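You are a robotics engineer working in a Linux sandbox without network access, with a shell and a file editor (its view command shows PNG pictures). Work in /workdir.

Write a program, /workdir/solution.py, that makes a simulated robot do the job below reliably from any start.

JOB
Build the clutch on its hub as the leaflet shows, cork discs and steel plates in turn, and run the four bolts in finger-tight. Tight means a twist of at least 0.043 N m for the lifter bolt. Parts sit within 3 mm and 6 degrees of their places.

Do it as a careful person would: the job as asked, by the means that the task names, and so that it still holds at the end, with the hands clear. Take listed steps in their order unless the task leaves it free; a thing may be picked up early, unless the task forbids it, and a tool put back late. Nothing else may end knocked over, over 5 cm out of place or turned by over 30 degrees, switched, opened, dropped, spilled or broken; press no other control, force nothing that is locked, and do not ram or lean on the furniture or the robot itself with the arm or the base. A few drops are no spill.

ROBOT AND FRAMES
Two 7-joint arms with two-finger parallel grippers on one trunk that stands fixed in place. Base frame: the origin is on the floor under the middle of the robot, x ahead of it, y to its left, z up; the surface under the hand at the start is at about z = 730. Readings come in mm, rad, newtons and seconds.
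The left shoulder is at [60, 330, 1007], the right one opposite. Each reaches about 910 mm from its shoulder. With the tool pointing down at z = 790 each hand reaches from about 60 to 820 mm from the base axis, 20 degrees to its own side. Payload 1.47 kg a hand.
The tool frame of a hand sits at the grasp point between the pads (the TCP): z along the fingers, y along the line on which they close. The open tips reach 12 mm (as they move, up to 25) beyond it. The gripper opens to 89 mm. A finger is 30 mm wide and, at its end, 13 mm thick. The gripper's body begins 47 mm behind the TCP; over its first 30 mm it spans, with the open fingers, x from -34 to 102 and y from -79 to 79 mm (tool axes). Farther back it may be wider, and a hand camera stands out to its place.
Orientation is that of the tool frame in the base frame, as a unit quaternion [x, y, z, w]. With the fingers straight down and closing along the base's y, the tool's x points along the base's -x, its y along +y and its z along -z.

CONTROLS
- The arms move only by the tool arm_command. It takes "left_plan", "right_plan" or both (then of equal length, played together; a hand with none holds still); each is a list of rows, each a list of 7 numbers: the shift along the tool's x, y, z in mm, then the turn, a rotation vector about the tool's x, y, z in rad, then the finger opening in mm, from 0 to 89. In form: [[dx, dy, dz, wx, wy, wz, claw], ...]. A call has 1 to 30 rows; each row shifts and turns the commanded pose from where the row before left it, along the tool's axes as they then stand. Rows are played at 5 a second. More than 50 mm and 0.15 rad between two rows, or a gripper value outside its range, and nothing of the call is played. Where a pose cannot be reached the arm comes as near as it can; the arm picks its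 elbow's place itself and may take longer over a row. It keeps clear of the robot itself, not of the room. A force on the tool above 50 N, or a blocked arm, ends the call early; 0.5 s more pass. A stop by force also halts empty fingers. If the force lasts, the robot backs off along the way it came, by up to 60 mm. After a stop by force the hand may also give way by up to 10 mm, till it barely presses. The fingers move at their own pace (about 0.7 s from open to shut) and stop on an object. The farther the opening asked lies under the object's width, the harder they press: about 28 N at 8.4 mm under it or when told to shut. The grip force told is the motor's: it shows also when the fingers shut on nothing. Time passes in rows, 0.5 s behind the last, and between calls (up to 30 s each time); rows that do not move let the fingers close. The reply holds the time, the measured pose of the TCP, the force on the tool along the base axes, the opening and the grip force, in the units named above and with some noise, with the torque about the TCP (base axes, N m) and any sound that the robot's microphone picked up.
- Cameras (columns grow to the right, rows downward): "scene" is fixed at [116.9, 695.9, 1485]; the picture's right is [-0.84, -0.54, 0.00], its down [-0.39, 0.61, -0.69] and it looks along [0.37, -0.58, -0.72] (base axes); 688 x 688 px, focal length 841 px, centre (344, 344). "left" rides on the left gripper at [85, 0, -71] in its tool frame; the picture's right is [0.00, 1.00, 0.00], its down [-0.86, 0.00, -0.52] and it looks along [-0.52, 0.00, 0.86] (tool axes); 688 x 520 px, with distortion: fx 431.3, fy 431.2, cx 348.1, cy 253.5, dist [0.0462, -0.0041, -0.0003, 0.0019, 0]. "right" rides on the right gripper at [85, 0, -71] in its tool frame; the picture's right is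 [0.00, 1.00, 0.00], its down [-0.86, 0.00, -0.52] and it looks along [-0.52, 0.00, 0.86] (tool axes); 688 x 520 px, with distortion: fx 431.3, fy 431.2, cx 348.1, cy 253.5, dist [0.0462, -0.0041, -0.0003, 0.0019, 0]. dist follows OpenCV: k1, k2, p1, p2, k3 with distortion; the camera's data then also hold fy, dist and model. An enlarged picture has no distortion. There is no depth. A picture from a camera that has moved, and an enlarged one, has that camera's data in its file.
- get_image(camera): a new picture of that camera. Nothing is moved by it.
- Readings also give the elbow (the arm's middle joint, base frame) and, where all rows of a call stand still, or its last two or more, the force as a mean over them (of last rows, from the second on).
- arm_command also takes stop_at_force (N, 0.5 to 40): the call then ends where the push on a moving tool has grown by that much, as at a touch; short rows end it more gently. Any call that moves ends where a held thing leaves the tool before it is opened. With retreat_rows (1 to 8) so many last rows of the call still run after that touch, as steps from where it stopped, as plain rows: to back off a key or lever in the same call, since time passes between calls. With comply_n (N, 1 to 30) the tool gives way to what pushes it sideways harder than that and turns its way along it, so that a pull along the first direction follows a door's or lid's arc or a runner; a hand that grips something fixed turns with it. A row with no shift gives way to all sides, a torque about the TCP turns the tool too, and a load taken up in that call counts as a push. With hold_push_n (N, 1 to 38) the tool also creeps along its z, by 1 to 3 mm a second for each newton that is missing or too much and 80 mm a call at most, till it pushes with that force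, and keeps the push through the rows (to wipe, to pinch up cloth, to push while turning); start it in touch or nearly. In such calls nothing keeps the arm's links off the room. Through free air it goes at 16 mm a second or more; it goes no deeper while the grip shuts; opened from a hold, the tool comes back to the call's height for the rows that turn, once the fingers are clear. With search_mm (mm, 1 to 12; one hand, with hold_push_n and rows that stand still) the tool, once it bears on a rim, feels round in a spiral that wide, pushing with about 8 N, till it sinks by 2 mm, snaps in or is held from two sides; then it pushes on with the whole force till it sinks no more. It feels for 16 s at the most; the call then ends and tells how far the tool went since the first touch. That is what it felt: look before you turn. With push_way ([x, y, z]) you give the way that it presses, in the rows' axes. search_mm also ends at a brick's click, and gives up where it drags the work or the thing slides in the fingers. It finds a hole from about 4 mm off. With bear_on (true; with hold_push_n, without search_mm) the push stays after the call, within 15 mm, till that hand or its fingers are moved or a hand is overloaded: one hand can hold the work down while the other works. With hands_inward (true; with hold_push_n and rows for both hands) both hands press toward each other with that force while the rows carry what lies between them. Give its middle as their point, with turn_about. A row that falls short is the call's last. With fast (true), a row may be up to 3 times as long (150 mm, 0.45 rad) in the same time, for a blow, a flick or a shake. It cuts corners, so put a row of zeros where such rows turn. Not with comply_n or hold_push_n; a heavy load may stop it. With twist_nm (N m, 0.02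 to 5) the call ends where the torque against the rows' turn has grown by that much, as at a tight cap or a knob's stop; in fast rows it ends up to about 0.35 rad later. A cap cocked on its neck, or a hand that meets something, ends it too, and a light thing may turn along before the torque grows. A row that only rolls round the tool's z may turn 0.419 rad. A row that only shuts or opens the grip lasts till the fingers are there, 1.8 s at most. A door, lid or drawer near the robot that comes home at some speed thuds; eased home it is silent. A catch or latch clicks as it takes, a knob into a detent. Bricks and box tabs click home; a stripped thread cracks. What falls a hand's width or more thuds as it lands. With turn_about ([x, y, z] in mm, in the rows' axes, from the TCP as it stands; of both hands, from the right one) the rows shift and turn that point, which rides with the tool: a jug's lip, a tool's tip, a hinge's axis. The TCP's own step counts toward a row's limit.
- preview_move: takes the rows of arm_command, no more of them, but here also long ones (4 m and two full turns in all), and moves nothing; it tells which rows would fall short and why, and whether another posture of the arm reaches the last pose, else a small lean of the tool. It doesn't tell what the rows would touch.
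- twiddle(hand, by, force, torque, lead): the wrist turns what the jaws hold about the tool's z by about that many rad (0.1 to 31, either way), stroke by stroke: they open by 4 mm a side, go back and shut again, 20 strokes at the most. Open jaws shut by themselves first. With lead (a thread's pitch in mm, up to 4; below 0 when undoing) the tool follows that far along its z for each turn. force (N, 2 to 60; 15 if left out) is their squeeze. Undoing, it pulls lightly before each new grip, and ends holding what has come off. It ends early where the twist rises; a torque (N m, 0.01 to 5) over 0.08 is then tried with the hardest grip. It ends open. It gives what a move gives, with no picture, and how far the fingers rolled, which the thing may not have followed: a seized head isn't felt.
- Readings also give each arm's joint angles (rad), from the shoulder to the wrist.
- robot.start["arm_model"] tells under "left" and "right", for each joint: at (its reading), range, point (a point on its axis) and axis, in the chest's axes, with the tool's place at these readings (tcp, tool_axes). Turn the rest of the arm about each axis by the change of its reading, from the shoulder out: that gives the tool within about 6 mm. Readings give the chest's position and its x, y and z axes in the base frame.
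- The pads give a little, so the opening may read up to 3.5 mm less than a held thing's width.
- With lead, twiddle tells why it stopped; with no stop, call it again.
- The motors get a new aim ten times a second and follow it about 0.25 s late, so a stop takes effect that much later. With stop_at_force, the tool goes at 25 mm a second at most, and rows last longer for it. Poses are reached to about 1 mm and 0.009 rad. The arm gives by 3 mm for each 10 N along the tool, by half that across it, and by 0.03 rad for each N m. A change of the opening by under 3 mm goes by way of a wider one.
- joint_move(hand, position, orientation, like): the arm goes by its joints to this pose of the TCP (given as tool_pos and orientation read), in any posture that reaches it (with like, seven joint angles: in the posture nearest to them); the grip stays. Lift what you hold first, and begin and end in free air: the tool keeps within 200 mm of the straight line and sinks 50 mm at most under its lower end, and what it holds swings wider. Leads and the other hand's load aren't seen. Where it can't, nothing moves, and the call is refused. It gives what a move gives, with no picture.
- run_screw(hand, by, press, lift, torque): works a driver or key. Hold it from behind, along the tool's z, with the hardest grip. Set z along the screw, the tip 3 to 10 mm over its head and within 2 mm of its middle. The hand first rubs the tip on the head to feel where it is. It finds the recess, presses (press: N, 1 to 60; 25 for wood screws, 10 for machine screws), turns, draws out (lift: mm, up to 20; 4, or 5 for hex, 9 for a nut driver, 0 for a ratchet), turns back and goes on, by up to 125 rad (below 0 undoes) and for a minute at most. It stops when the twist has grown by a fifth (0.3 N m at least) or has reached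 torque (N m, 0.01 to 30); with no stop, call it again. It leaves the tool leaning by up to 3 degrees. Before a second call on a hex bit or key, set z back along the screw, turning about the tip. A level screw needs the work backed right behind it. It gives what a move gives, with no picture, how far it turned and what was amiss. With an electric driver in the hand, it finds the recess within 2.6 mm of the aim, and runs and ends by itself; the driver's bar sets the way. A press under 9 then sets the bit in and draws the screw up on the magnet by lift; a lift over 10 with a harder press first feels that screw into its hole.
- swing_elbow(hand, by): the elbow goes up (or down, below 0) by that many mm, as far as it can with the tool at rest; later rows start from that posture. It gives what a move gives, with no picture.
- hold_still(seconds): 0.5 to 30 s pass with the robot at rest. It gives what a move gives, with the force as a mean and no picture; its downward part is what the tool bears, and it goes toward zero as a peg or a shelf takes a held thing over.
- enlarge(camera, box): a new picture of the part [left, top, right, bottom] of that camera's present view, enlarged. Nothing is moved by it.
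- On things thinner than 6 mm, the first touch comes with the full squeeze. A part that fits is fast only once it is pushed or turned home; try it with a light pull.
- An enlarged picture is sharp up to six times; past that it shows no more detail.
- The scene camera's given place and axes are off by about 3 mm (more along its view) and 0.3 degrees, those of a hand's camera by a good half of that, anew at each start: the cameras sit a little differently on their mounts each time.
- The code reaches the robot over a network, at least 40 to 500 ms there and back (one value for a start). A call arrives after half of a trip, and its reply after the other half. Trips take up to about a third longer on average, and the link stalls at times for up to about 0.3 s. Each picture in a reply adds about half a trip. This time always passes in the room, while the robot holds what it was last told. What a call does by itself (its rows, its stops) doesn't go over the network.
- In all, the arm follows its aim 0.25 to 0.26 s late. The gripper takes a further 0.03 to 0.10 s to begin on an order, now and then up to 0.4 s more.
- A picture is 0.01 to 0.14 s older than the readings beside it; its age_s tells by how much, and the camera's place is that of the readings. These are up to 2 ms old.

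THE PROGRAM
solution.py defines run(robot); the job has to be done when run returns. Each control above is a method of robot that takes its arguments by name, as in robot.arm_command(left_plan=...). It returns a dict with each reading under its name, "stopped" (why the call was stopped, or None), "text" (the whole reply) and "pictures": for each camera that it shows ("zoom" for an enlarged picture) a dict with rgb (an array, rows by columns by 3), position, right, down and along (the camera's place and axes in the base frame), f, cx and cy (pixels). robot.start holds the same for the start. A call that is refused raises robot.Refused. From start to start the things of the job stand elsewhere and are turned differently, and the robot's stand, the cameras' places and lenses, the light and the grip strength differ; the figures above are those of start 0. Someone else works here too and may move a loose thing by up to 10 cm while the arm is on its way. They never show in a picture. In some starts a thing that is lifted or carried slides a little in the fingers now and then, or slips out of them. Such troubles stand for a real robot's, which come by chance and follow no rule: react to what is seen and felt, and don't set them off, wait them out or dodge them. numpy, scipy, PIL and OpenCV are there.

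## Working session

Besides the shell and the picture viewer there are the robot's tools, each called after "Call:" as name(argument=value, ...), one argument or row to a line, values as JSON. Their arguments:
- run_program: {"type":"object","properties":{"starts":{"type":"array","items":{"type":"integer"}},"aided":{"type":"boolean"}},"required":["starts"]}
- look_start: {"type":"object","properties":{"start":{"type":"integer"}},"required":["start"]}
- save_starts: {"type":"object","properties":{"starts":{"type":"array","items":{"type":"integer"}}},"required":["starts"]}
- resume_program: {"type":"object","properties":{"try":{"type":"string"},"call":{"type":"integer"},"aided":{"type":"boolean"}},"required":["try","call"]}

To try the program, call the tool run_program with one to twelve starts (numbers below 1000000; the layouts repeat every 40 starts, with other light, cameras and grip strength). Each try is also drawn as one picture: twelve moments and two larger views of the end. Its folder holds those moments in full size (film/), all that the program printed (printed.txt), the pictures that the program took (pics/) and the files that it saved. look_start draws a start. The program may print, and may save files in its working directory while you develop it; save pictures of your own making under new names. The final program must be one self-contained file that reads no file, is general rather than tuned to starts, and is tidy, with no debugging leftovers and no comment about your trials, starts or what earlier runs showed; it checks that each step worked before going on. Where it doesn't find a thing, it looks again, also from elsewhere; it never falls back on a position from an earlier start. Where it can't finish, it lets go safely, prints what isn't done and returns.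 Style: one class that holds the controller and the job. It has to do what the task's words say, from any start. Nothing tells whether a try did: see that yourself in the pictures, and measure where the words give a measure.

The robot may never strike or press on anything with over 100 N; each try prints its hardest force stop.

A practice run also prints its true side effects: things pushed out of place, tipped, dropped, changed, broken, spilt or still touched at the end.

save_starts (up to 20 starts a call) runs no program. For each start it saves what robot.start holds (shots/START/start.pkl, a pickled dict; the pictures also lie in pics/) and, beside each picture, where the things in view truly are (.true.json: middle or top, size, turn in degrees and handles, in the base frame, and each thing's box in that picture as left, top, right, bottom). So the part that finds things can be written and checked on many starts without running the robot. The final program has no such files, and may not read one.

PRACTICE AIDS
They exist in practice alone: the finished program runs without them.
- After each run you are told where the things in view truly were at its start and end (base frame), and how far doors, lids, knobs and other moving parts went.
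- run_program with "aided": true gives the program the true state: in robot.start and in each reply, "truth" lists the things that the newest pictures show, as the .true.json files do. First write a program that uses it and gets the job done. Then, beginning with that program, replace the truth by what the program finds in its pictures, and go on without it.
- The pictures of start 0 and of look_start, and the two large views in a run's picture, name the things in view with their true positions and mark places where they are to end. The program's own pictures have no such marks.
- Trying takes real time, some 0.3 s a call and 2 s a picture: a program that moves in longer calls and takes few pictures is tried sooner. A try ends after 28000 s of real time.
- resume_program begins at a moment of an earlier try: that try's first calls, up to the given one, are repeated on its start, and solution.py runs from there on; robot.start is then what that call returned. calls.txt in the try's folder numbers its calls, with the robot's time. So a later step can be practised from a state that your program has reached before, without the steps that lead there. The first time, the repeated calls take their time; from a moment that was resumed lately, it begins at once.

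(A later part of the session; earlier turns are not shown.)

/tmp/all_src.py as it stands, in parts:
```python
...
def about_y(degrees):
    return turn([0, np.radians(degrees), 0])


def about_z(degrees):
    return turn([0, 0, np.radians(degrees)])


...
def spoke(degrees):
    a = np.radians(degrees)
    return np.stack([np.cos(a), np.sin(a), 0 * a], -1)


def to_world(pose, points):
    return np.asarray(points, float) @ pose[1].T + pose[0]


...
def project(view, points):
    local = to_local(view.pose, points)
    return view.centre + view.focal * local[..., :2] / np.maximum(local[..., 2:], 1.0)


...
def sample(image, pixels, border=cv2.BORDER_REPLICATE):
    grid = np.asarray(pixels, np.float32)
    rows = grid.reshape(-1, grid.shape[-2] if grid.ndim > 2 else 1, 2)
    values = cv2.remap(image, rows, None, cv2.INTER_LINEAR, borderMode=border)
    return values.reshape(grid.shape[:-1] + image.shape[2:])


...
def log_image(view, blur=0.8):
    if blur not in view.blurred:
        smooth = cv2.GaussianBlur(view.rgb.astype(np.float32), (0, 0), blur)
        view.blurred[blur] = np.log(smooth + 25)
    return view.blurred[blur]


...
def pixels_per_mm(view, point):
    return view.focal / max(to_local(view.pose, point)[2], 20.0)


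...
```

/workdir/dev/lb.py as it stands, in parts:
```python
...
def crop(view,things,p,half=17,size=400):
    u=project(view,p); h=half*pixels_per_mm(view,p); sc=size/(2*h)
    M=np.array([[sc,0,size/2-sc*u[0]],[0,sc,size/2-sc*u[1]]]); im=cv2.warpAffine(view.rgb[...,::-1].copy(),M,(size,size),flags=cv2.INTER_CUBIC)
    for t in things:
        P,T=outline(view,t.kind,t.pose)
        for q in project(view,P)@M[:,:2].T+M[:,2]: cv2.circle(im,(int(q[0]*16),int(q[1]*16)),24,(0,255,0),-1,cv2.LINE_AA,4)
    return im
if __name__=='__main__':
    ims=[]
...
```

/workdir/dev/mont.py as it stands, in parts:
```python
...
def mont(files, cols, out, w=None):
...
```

View /workdir/view/a.png

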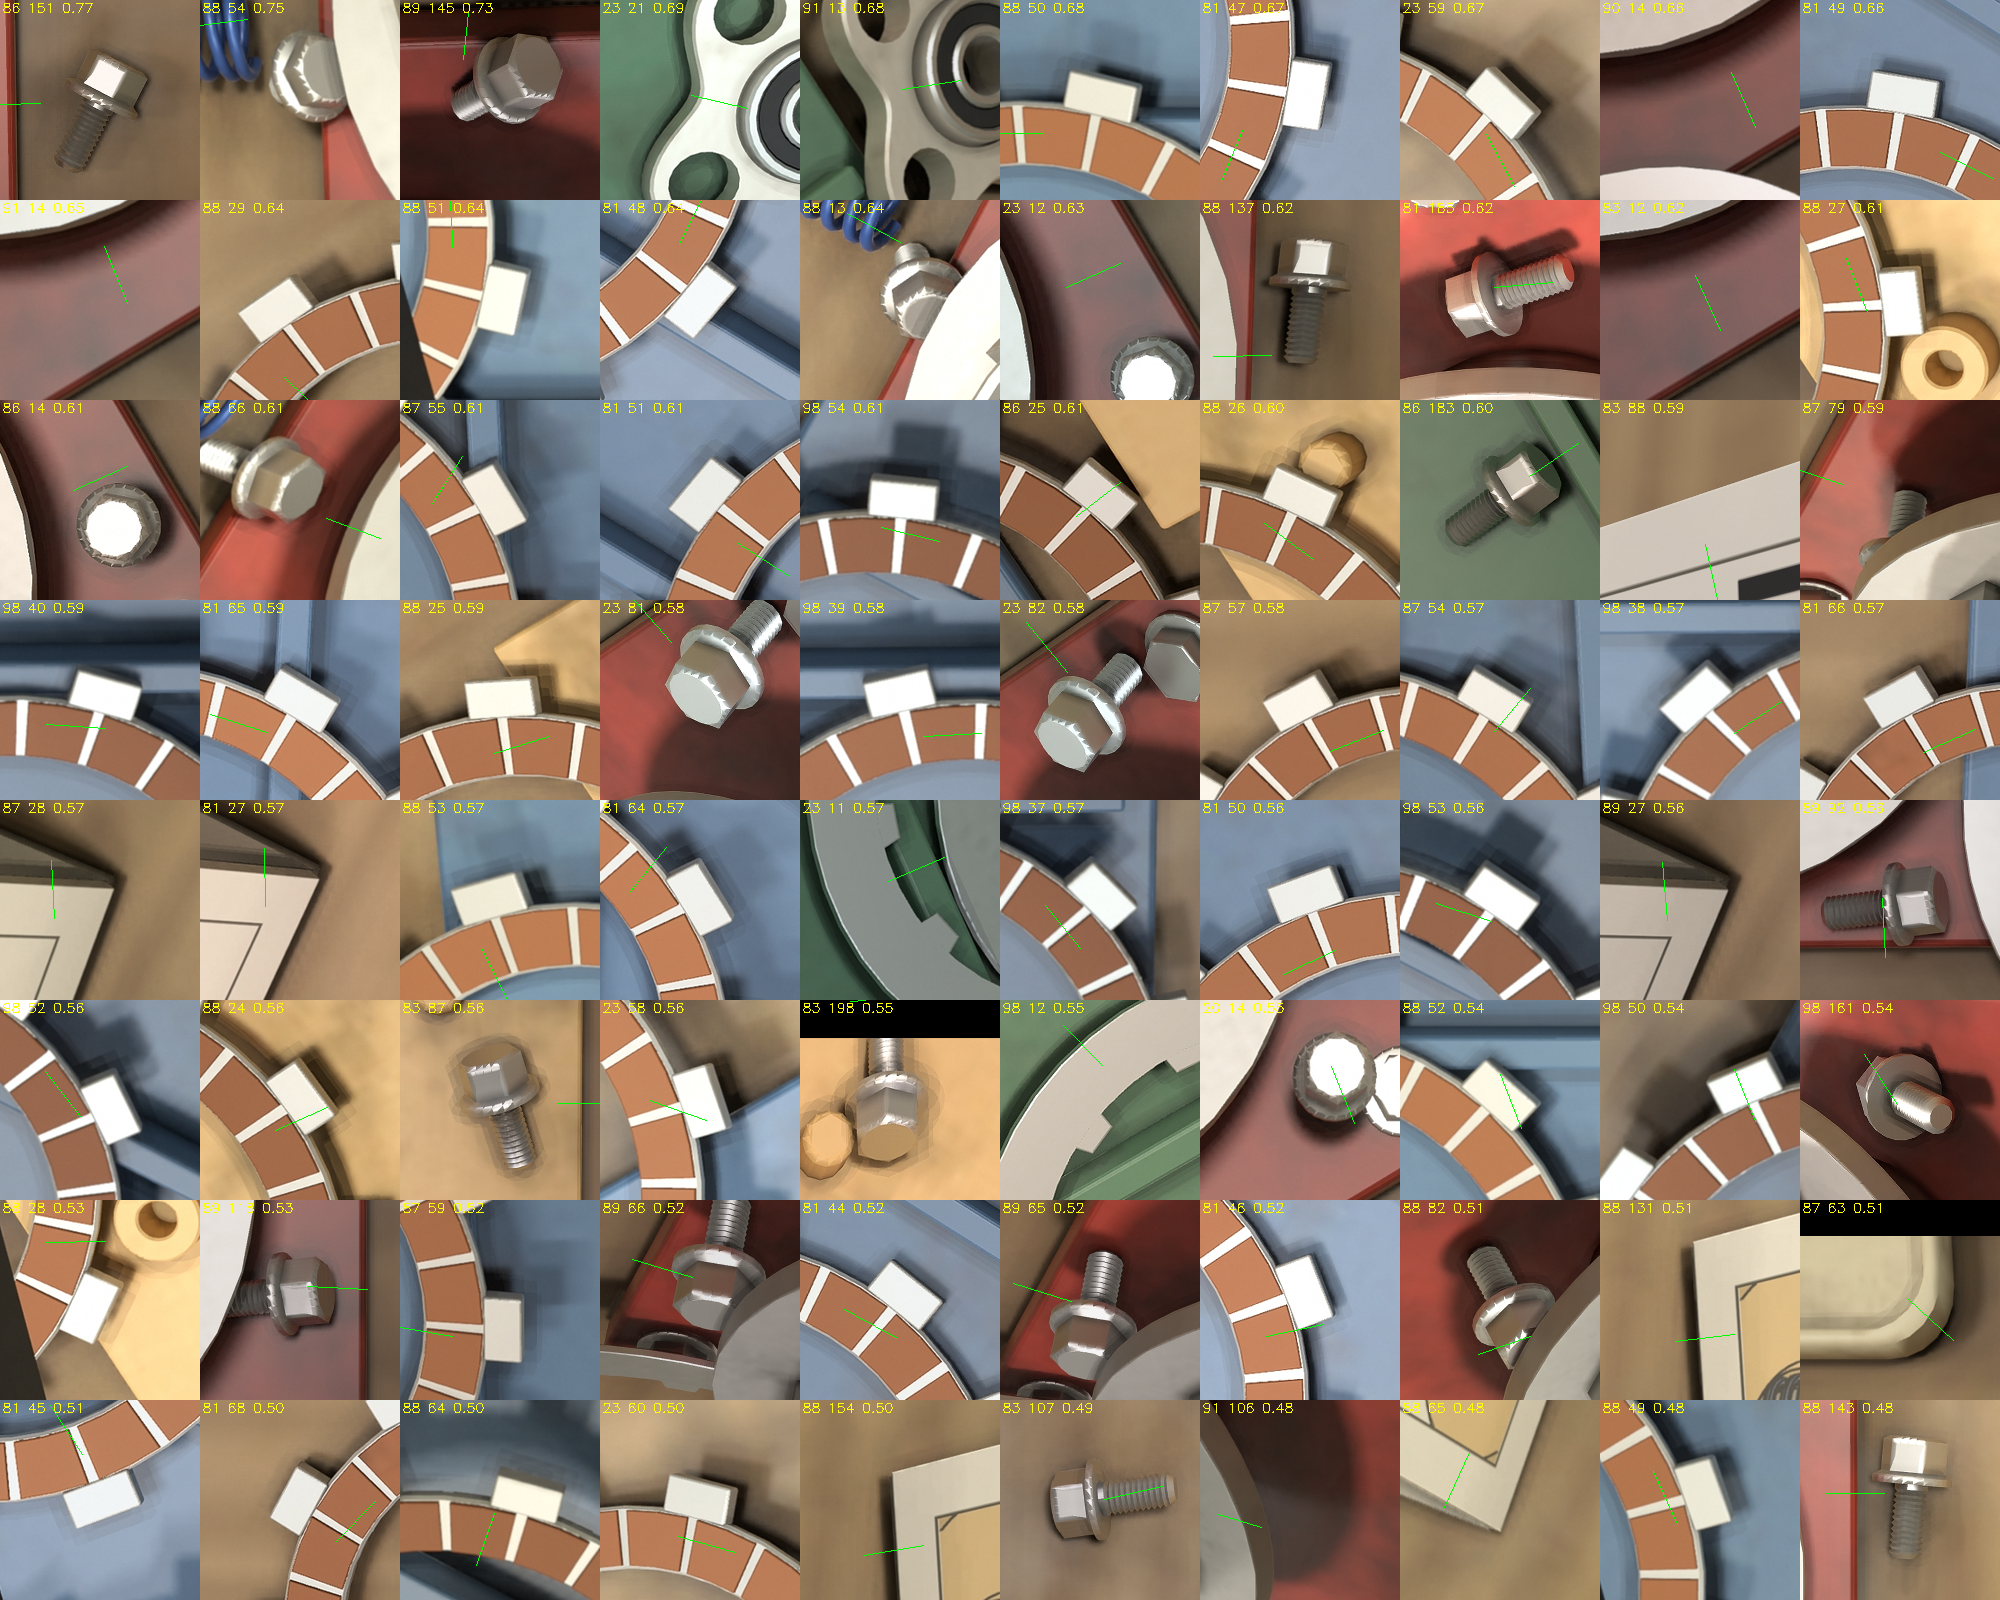

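```bash
cd /workdir/dev; cat > lb2.py <<'EOF'
from lb import *
from scipy.ndimage import gaussian_filter
def stripes_near(view, point, c=0.008):
    patch = np.moveaxis(np.mgrid[-15:15:0.2, -15:15:0.2, :1], 0, -1)[:, :, 0] + point
    light = sample(log_image(view), project(view, patch)).mean(-1)
    light -= cv2.GaussianBlur(light, (0, 0), 2)
    power = cv2.GaussianBlur(light ** 2, (0, 0), 8) + c ** 2
    best = (0,)
    for angle, waves in product(np.arange(0, 180, 7.5), (0.9, 1.05, 1.2)):
        phase = 2 * np.pi * waves * (patch @ spoke(angle))
        share = 2 * (cv2.GaussianBlur(np.float32(np.dstack([np.cos(phase), np.sin(phase)]) * light[..., None]), (0, 0), 8) ** 2).sum(-1) / power
        if share.max() > best[0]: best = (share.max(), angle, share, waves)
    weight = np.maximum(best[2] - 0.4 * best[0], 0)
    return (patch * weight[..., None]).sum((0, 1)) / weight.sum(), best[1], best[0], best[3]
if __name__=='__main__':
    D=pickle.load(open('/tmp/boltcases.pk','rb')); t0=time.time()
    R=[(stripes_near(v,c[3]),c,v) for c,v in D]; R.sort(key=lambda r:-r[0][2]); print((time.time()-t0)/len(D))
    print(np.array([r[0][2] for r in R]))
    ims=[]
    for (p,a,s,w),c,v in R[:64]:
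        im=crop(v,[],c[3],17,200); u0=project(v,c[3]); sc=200/(34*pixels_per_mm(v,c[3]))
        q=[(project(v,p+k*spoke(a))-u0)*sc+100 for k in (-5,5)]; cv2.line(im,tuple(q[0].astype(int)),tuple(q[1].astype(int)),(0,255,0),1)
        cv2.putText(im,'%s %d %.2f w%.2f'%(c[0][-2:],c[2],s,w),(2,12),0,.45,(0,255,255),1); ims.append(im)
    mont(ims,8,'/workdir/view/a.png',200)
    print([(c[0][-2:],c[2],round(float(r[2]),2),c[5],c[6]) for r,c,v in R[40:] if c[6]>.33 and 30<c[5]<150])
EOF
timeout 250 python3 lb2.py
```

```text
0.22958159305640227
[0.55 0.54 0.53 0.53 0.5  0.49 0.46 0.46 0.46 0.46 0.45 0.45 0.44 0.44 0.43 0.43 0.42 0.42 0.42 0.41 0.4  0.4  0.4  0.39 0.39 0.39 0.39 0.39 0.38 0.38 0.38 0.38 0.38 0.38 0.38 0.37 0.37 0.37 0.36
 0.36 0.36 0.35 0.35 0.35 0.35 0.35 0.34 0.34 0.34 0.34 0.34 0.34 0.34 0.33 0.33 0.33 0.33 0.32 0.32 0.31 0.31 0.31 0.31 0.31 0.31 0.31 0.3  0.3  0.3  0.3  0.3  0.3  0.29 0.29 0.29 0.29 0.29 0.29
 0.28 0.28 0.28 0.28 0.28 0.27 0.27 0.27 0.27 0.27 0.27 0.27 0.26 0.26 0.26 0.26 0.25 0.25 0.25 0.25 0.25 0.24 0.24 0.24 0.24 0.23 0.23 0.23 0.23 0.22 0.22 0.22 0.22 0.22 0.22 0.21 0.21 0.21 0.21
 0.21 0.21 0.2  0.2  0.2  0.2  0.2  0.19 0.19 0.19 0.19 0.18 0.18 0.18 0.18 0.17 0.17 0.17 0.17 0.16 0.16 0.16 0.16 0.16 0.15 0.15 0.15 0.15 0.14 0.14 0.14 0.14 0.13 0.13 0.13 0.12 0.12 0.12 0.12
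 0.12 0.11 0.11 0.11 0.1  0.1  0.1  0.1  0.1  0.09 0.09 0.08 0.08]
[('91', 200, 0.35, 71.0, 0.42), ('91', 38, 0.35, 71.4, 0.48), ('88', 53, 0.35, 94.0, 0.38), ('81', 50, 0.35, 92.5, 0.42), ('98', 172, 0.34, 70.9, 0.52), ('88', 24, 0.34, 97.9, 0.4), ('81', 46, 0.34, 109.2, 0.52), ('81', 65, 0.34, 98.3, 0.4), ('23', 60, 0.34, 105.8, 0.47), ('81', 47, 0.34, 101.3, 0.47), ('87', 56, 0.33, 101.5, 0.39), ('23', 104, 0.33, 74.5, 0.58), ('87', 55, 0.33, 103.3, 0.36), ('98', 53, 0.33, 98.5, 0.36), ('88', 27, 0.32, 94.7, 0.42), ('81', 45, 0.32, 73.7, 0.37), ('88', 28, 0.31, 97.6, 0.49), ('81', 66, 0.31, 109.3, 0.45), ('81', 48, 0.31, 87.7, 0.48), ('87', 54, 0.31, 108.2, 0.36), ('86', 169, 0.3, 100.4, 0.71), ('88', 50, 0.3, 106.3, 0.44), ('98', 52, 0.3, 100.6, 0.41), ('88', 26, 0.3, 76.6, 0.46), ('81', 67, 0.29, 101.7, 0.37), ('88', 120, 0.29, 90.7, 0.44), ('87', 58, 0.29, 92.3, 0.38), ('88', 52, 0.29, 96.6, 0.4), ('98', 38, 0.29, 105.8, 0.4), ('81', 68, 0.28, 94.7, 0.36), ('98', 37, 0.28, 102.4, 0.4), ('83', 169, 0.28, 75.5, 0.53), ('87', 57, 0.27, 106.2, 0.4), ('88', 137, 0.27, 102.0, 0.52), ('23', 160, 0.25, 69.5, 0.59), ('89', 92, 0.25, 70.6, 0.69), ('23', 59, 0.25, 100.0, 0.4), ('23', 21, 0.24, 98.7, 0.35), ('83', 198, 0.23, 70.6, 0.57), ('98', 161, 0.23, 108.1, 0.73), ('20', 15, 0.23, 75.9, 0.55), ('89', 118, 0.22, 70.0, 0.62), ('91', 177, 0.21, 70.7, 0.5), ('86', 183, 0.21, 70.8, 0.65), ('88', 153, 0.18, 91.3, 0.43), ('91', 127, 0.18, 101.2, 0.58), ('88', 143, 0.18, 88.4, 0.47), ('91', 185, 0.17, 75.0, 0.58), ('88', 130, 0.16, 91.5, 0.42), ('89', 66, 0.16, 92.4, 0.55), ('91', 60, 0.11, 71.3, 0.6)]
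```

View /workdir/view/a.png

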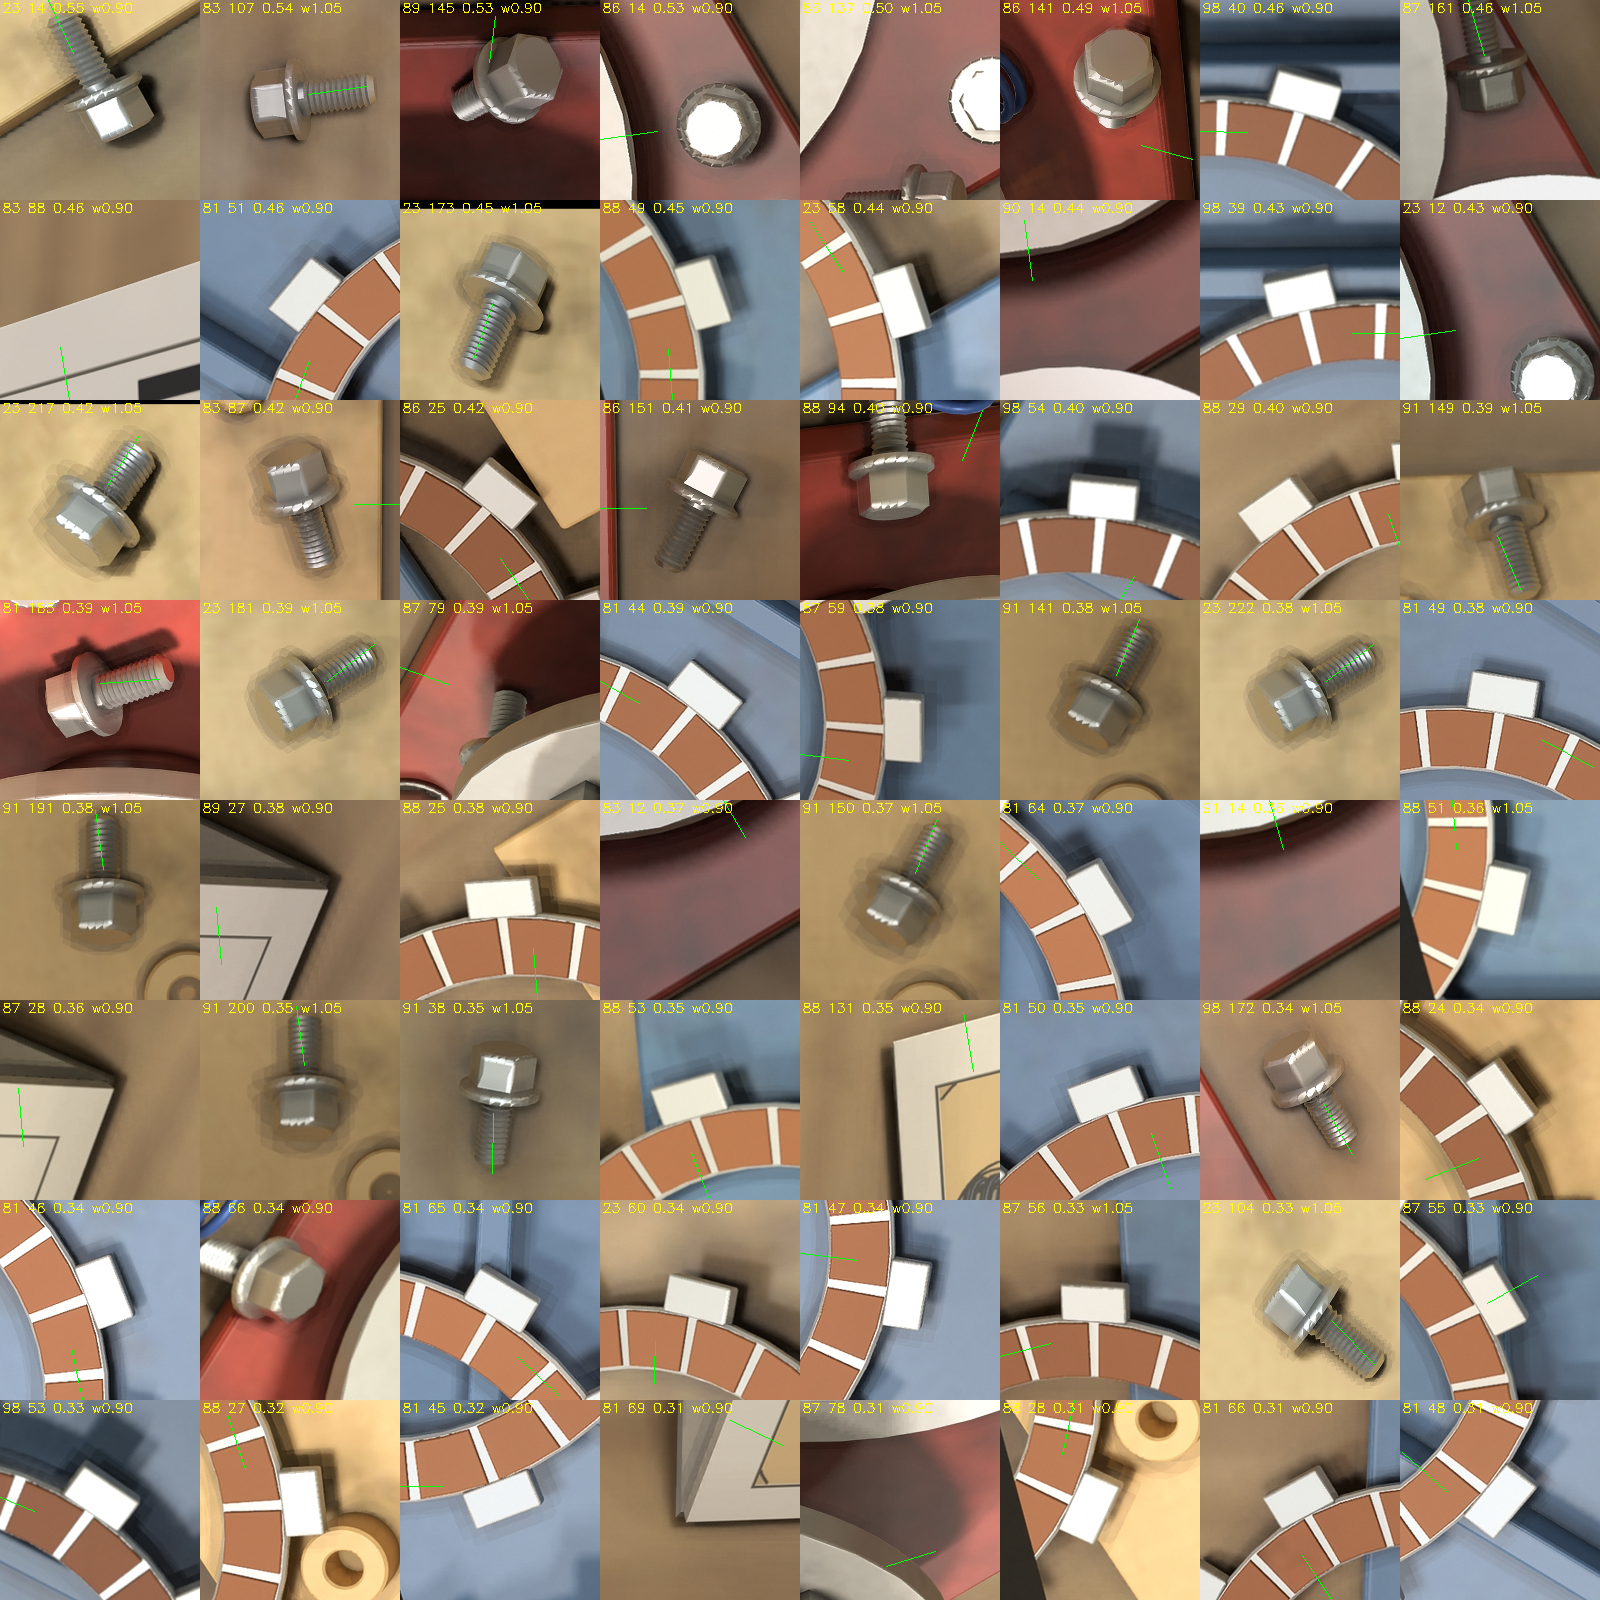

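```bash
cd /workdir/dev; cat > lb2.py <<'EOF'
from lb import *
def stripes_on(view, pose, lengths, widths, c=0.012):
    along, across = np.meshgrid(np.arange(*lengths, 0.2), np.arange(*widths, 0.2))
    patch = to_world(pose, np.dstack([across, 0*along, along]))
    light = cv2.blur(sample(log_image(view), project(view, patch)).mean(-1), (1, 4))
    ripple = np.tanh((light - cv2.blur(light, (5, 1))) / c)
    phases = 2 * np.pi * along[..., None] * [0.88, 0.94, 1, 1.06, 1.12, 1.18]
    strength = np.hypot(*(cv2.blur(ripple[..., None] * wave(phases), (41, 1), borderType=cv2.BORDER_CONSTANT) for wave in (np.cos, np.sin))).max(-1)
    return patch, cv2.blur(strength, (9, 17))
def stripes_near(view, point):
    best=(0,)
    for angle in np.arange(0,180,10):
        patch,s=stripes_on(view,(point,about_z(angle)@about_y(90)@about_z(90)),(-19,19),(-12,12))
        if s.max()>best[0]: best=(s.max(),angle,patch,s)
    weight = np.maximum(best[3] - 0.7 * best[0], 0)
    return (best[2] * weight[..., None]).sum((0, 1)) / weight.sum(), best[1], best[0], 0
if __name__=='__main__':
    D=pickle.load(open('/tmp/boltcases.pk','rb')); t0=time.time()
    R=[(stripes_near(v,c[3]),c,v) for c,v in D]; R.sort(key=lambda r:-r[0][2]); print((time.time()-t0)/len(D))
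    print(np.array([r[0][2] for r in R]))
    ims=[]
    for (p,a,s,w),c,v in R[:60]:
        im=crop(v,[],c[3],17,160); u0=project(v,c[3]); sc=160/(34*pixels_per_mm(v,c[3]))
        q=[(project(v,p+k*spoke(a+0.))-u0)*sc+80 for k in (-5,5)]; cv2.line(im,tuple(q[0].astype(int)),tuple(q[1].astype(int)),(0,255,0),1)
        cv2.putText(im,'%s %d %.2f'%(c[0][-2:],c[2],s),(2,12),0,.45,(0,255,255),1); ims.append(im)
    mont(ims,10,'/workdir/view/a.png',160)
EOF
timeout 250 python3 lb2.py
```

```text
0.3638273879621156
[0.62 0.62 0.61 0.61 0.6  0.59 0.59 0.59 0.58 0.58 0.58 0.58 0.58 0.57 0.57 0.57 0.56 0.56 0.56 0.55 0.55 0.54 0.54 0.54 0.54 0.54 0.53 0.52 0.52 0.51 0.5  0.5  0.49 0.49 0.45 0.44 0.4  0.38 0.37
 0.36 0.35 0.34 0.33 0.32 0.32 0.32 0.32 0.32 0.32 0.31 0.31 0.31 0.31 0.31 0.31 0.31 0.3  0.3  0.3  0.3  0.3  0.3  0.3  0.29 0.29 0.29 0.29 0.29 0.29 0.29 0.29 0.29 0.29 0.28 0.28 0.28 0.28 0.28
 0.28 0.28 0.28 0.28 0.27 0.27 0.27 0.27 0.27 0.27 0.27 0.27 0.27 0.27 0.27 0.27 0.27 0.27 0.27 0.27 0.26 0.26 0.26 0.26 0.26 0.26 0.26 0.26 0.26 0.26 0.26 0.26 0.26 0.25 0.25 0.25 0.25 0.25 0.25
 0.25 0.25 0.25 0.25 0.25 0.25 0.25 0.25 0.25 0.25 0.25 0.25 0.24 0.24 0.24 0.24 0.24 0.24 0.24 0.24 0.24 0.24 0.24 0.24 0.23 0.23 0.23 0.23 0.23 0.23 0.22 0.22 0.22 0.22 0.21 0.21 0.21 0.21 0.2
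 0.2  0.2  0.2  0.2  0.2  0.2  0.19 0.19 0.17 0.17 0.17 0.17 0.17]
```

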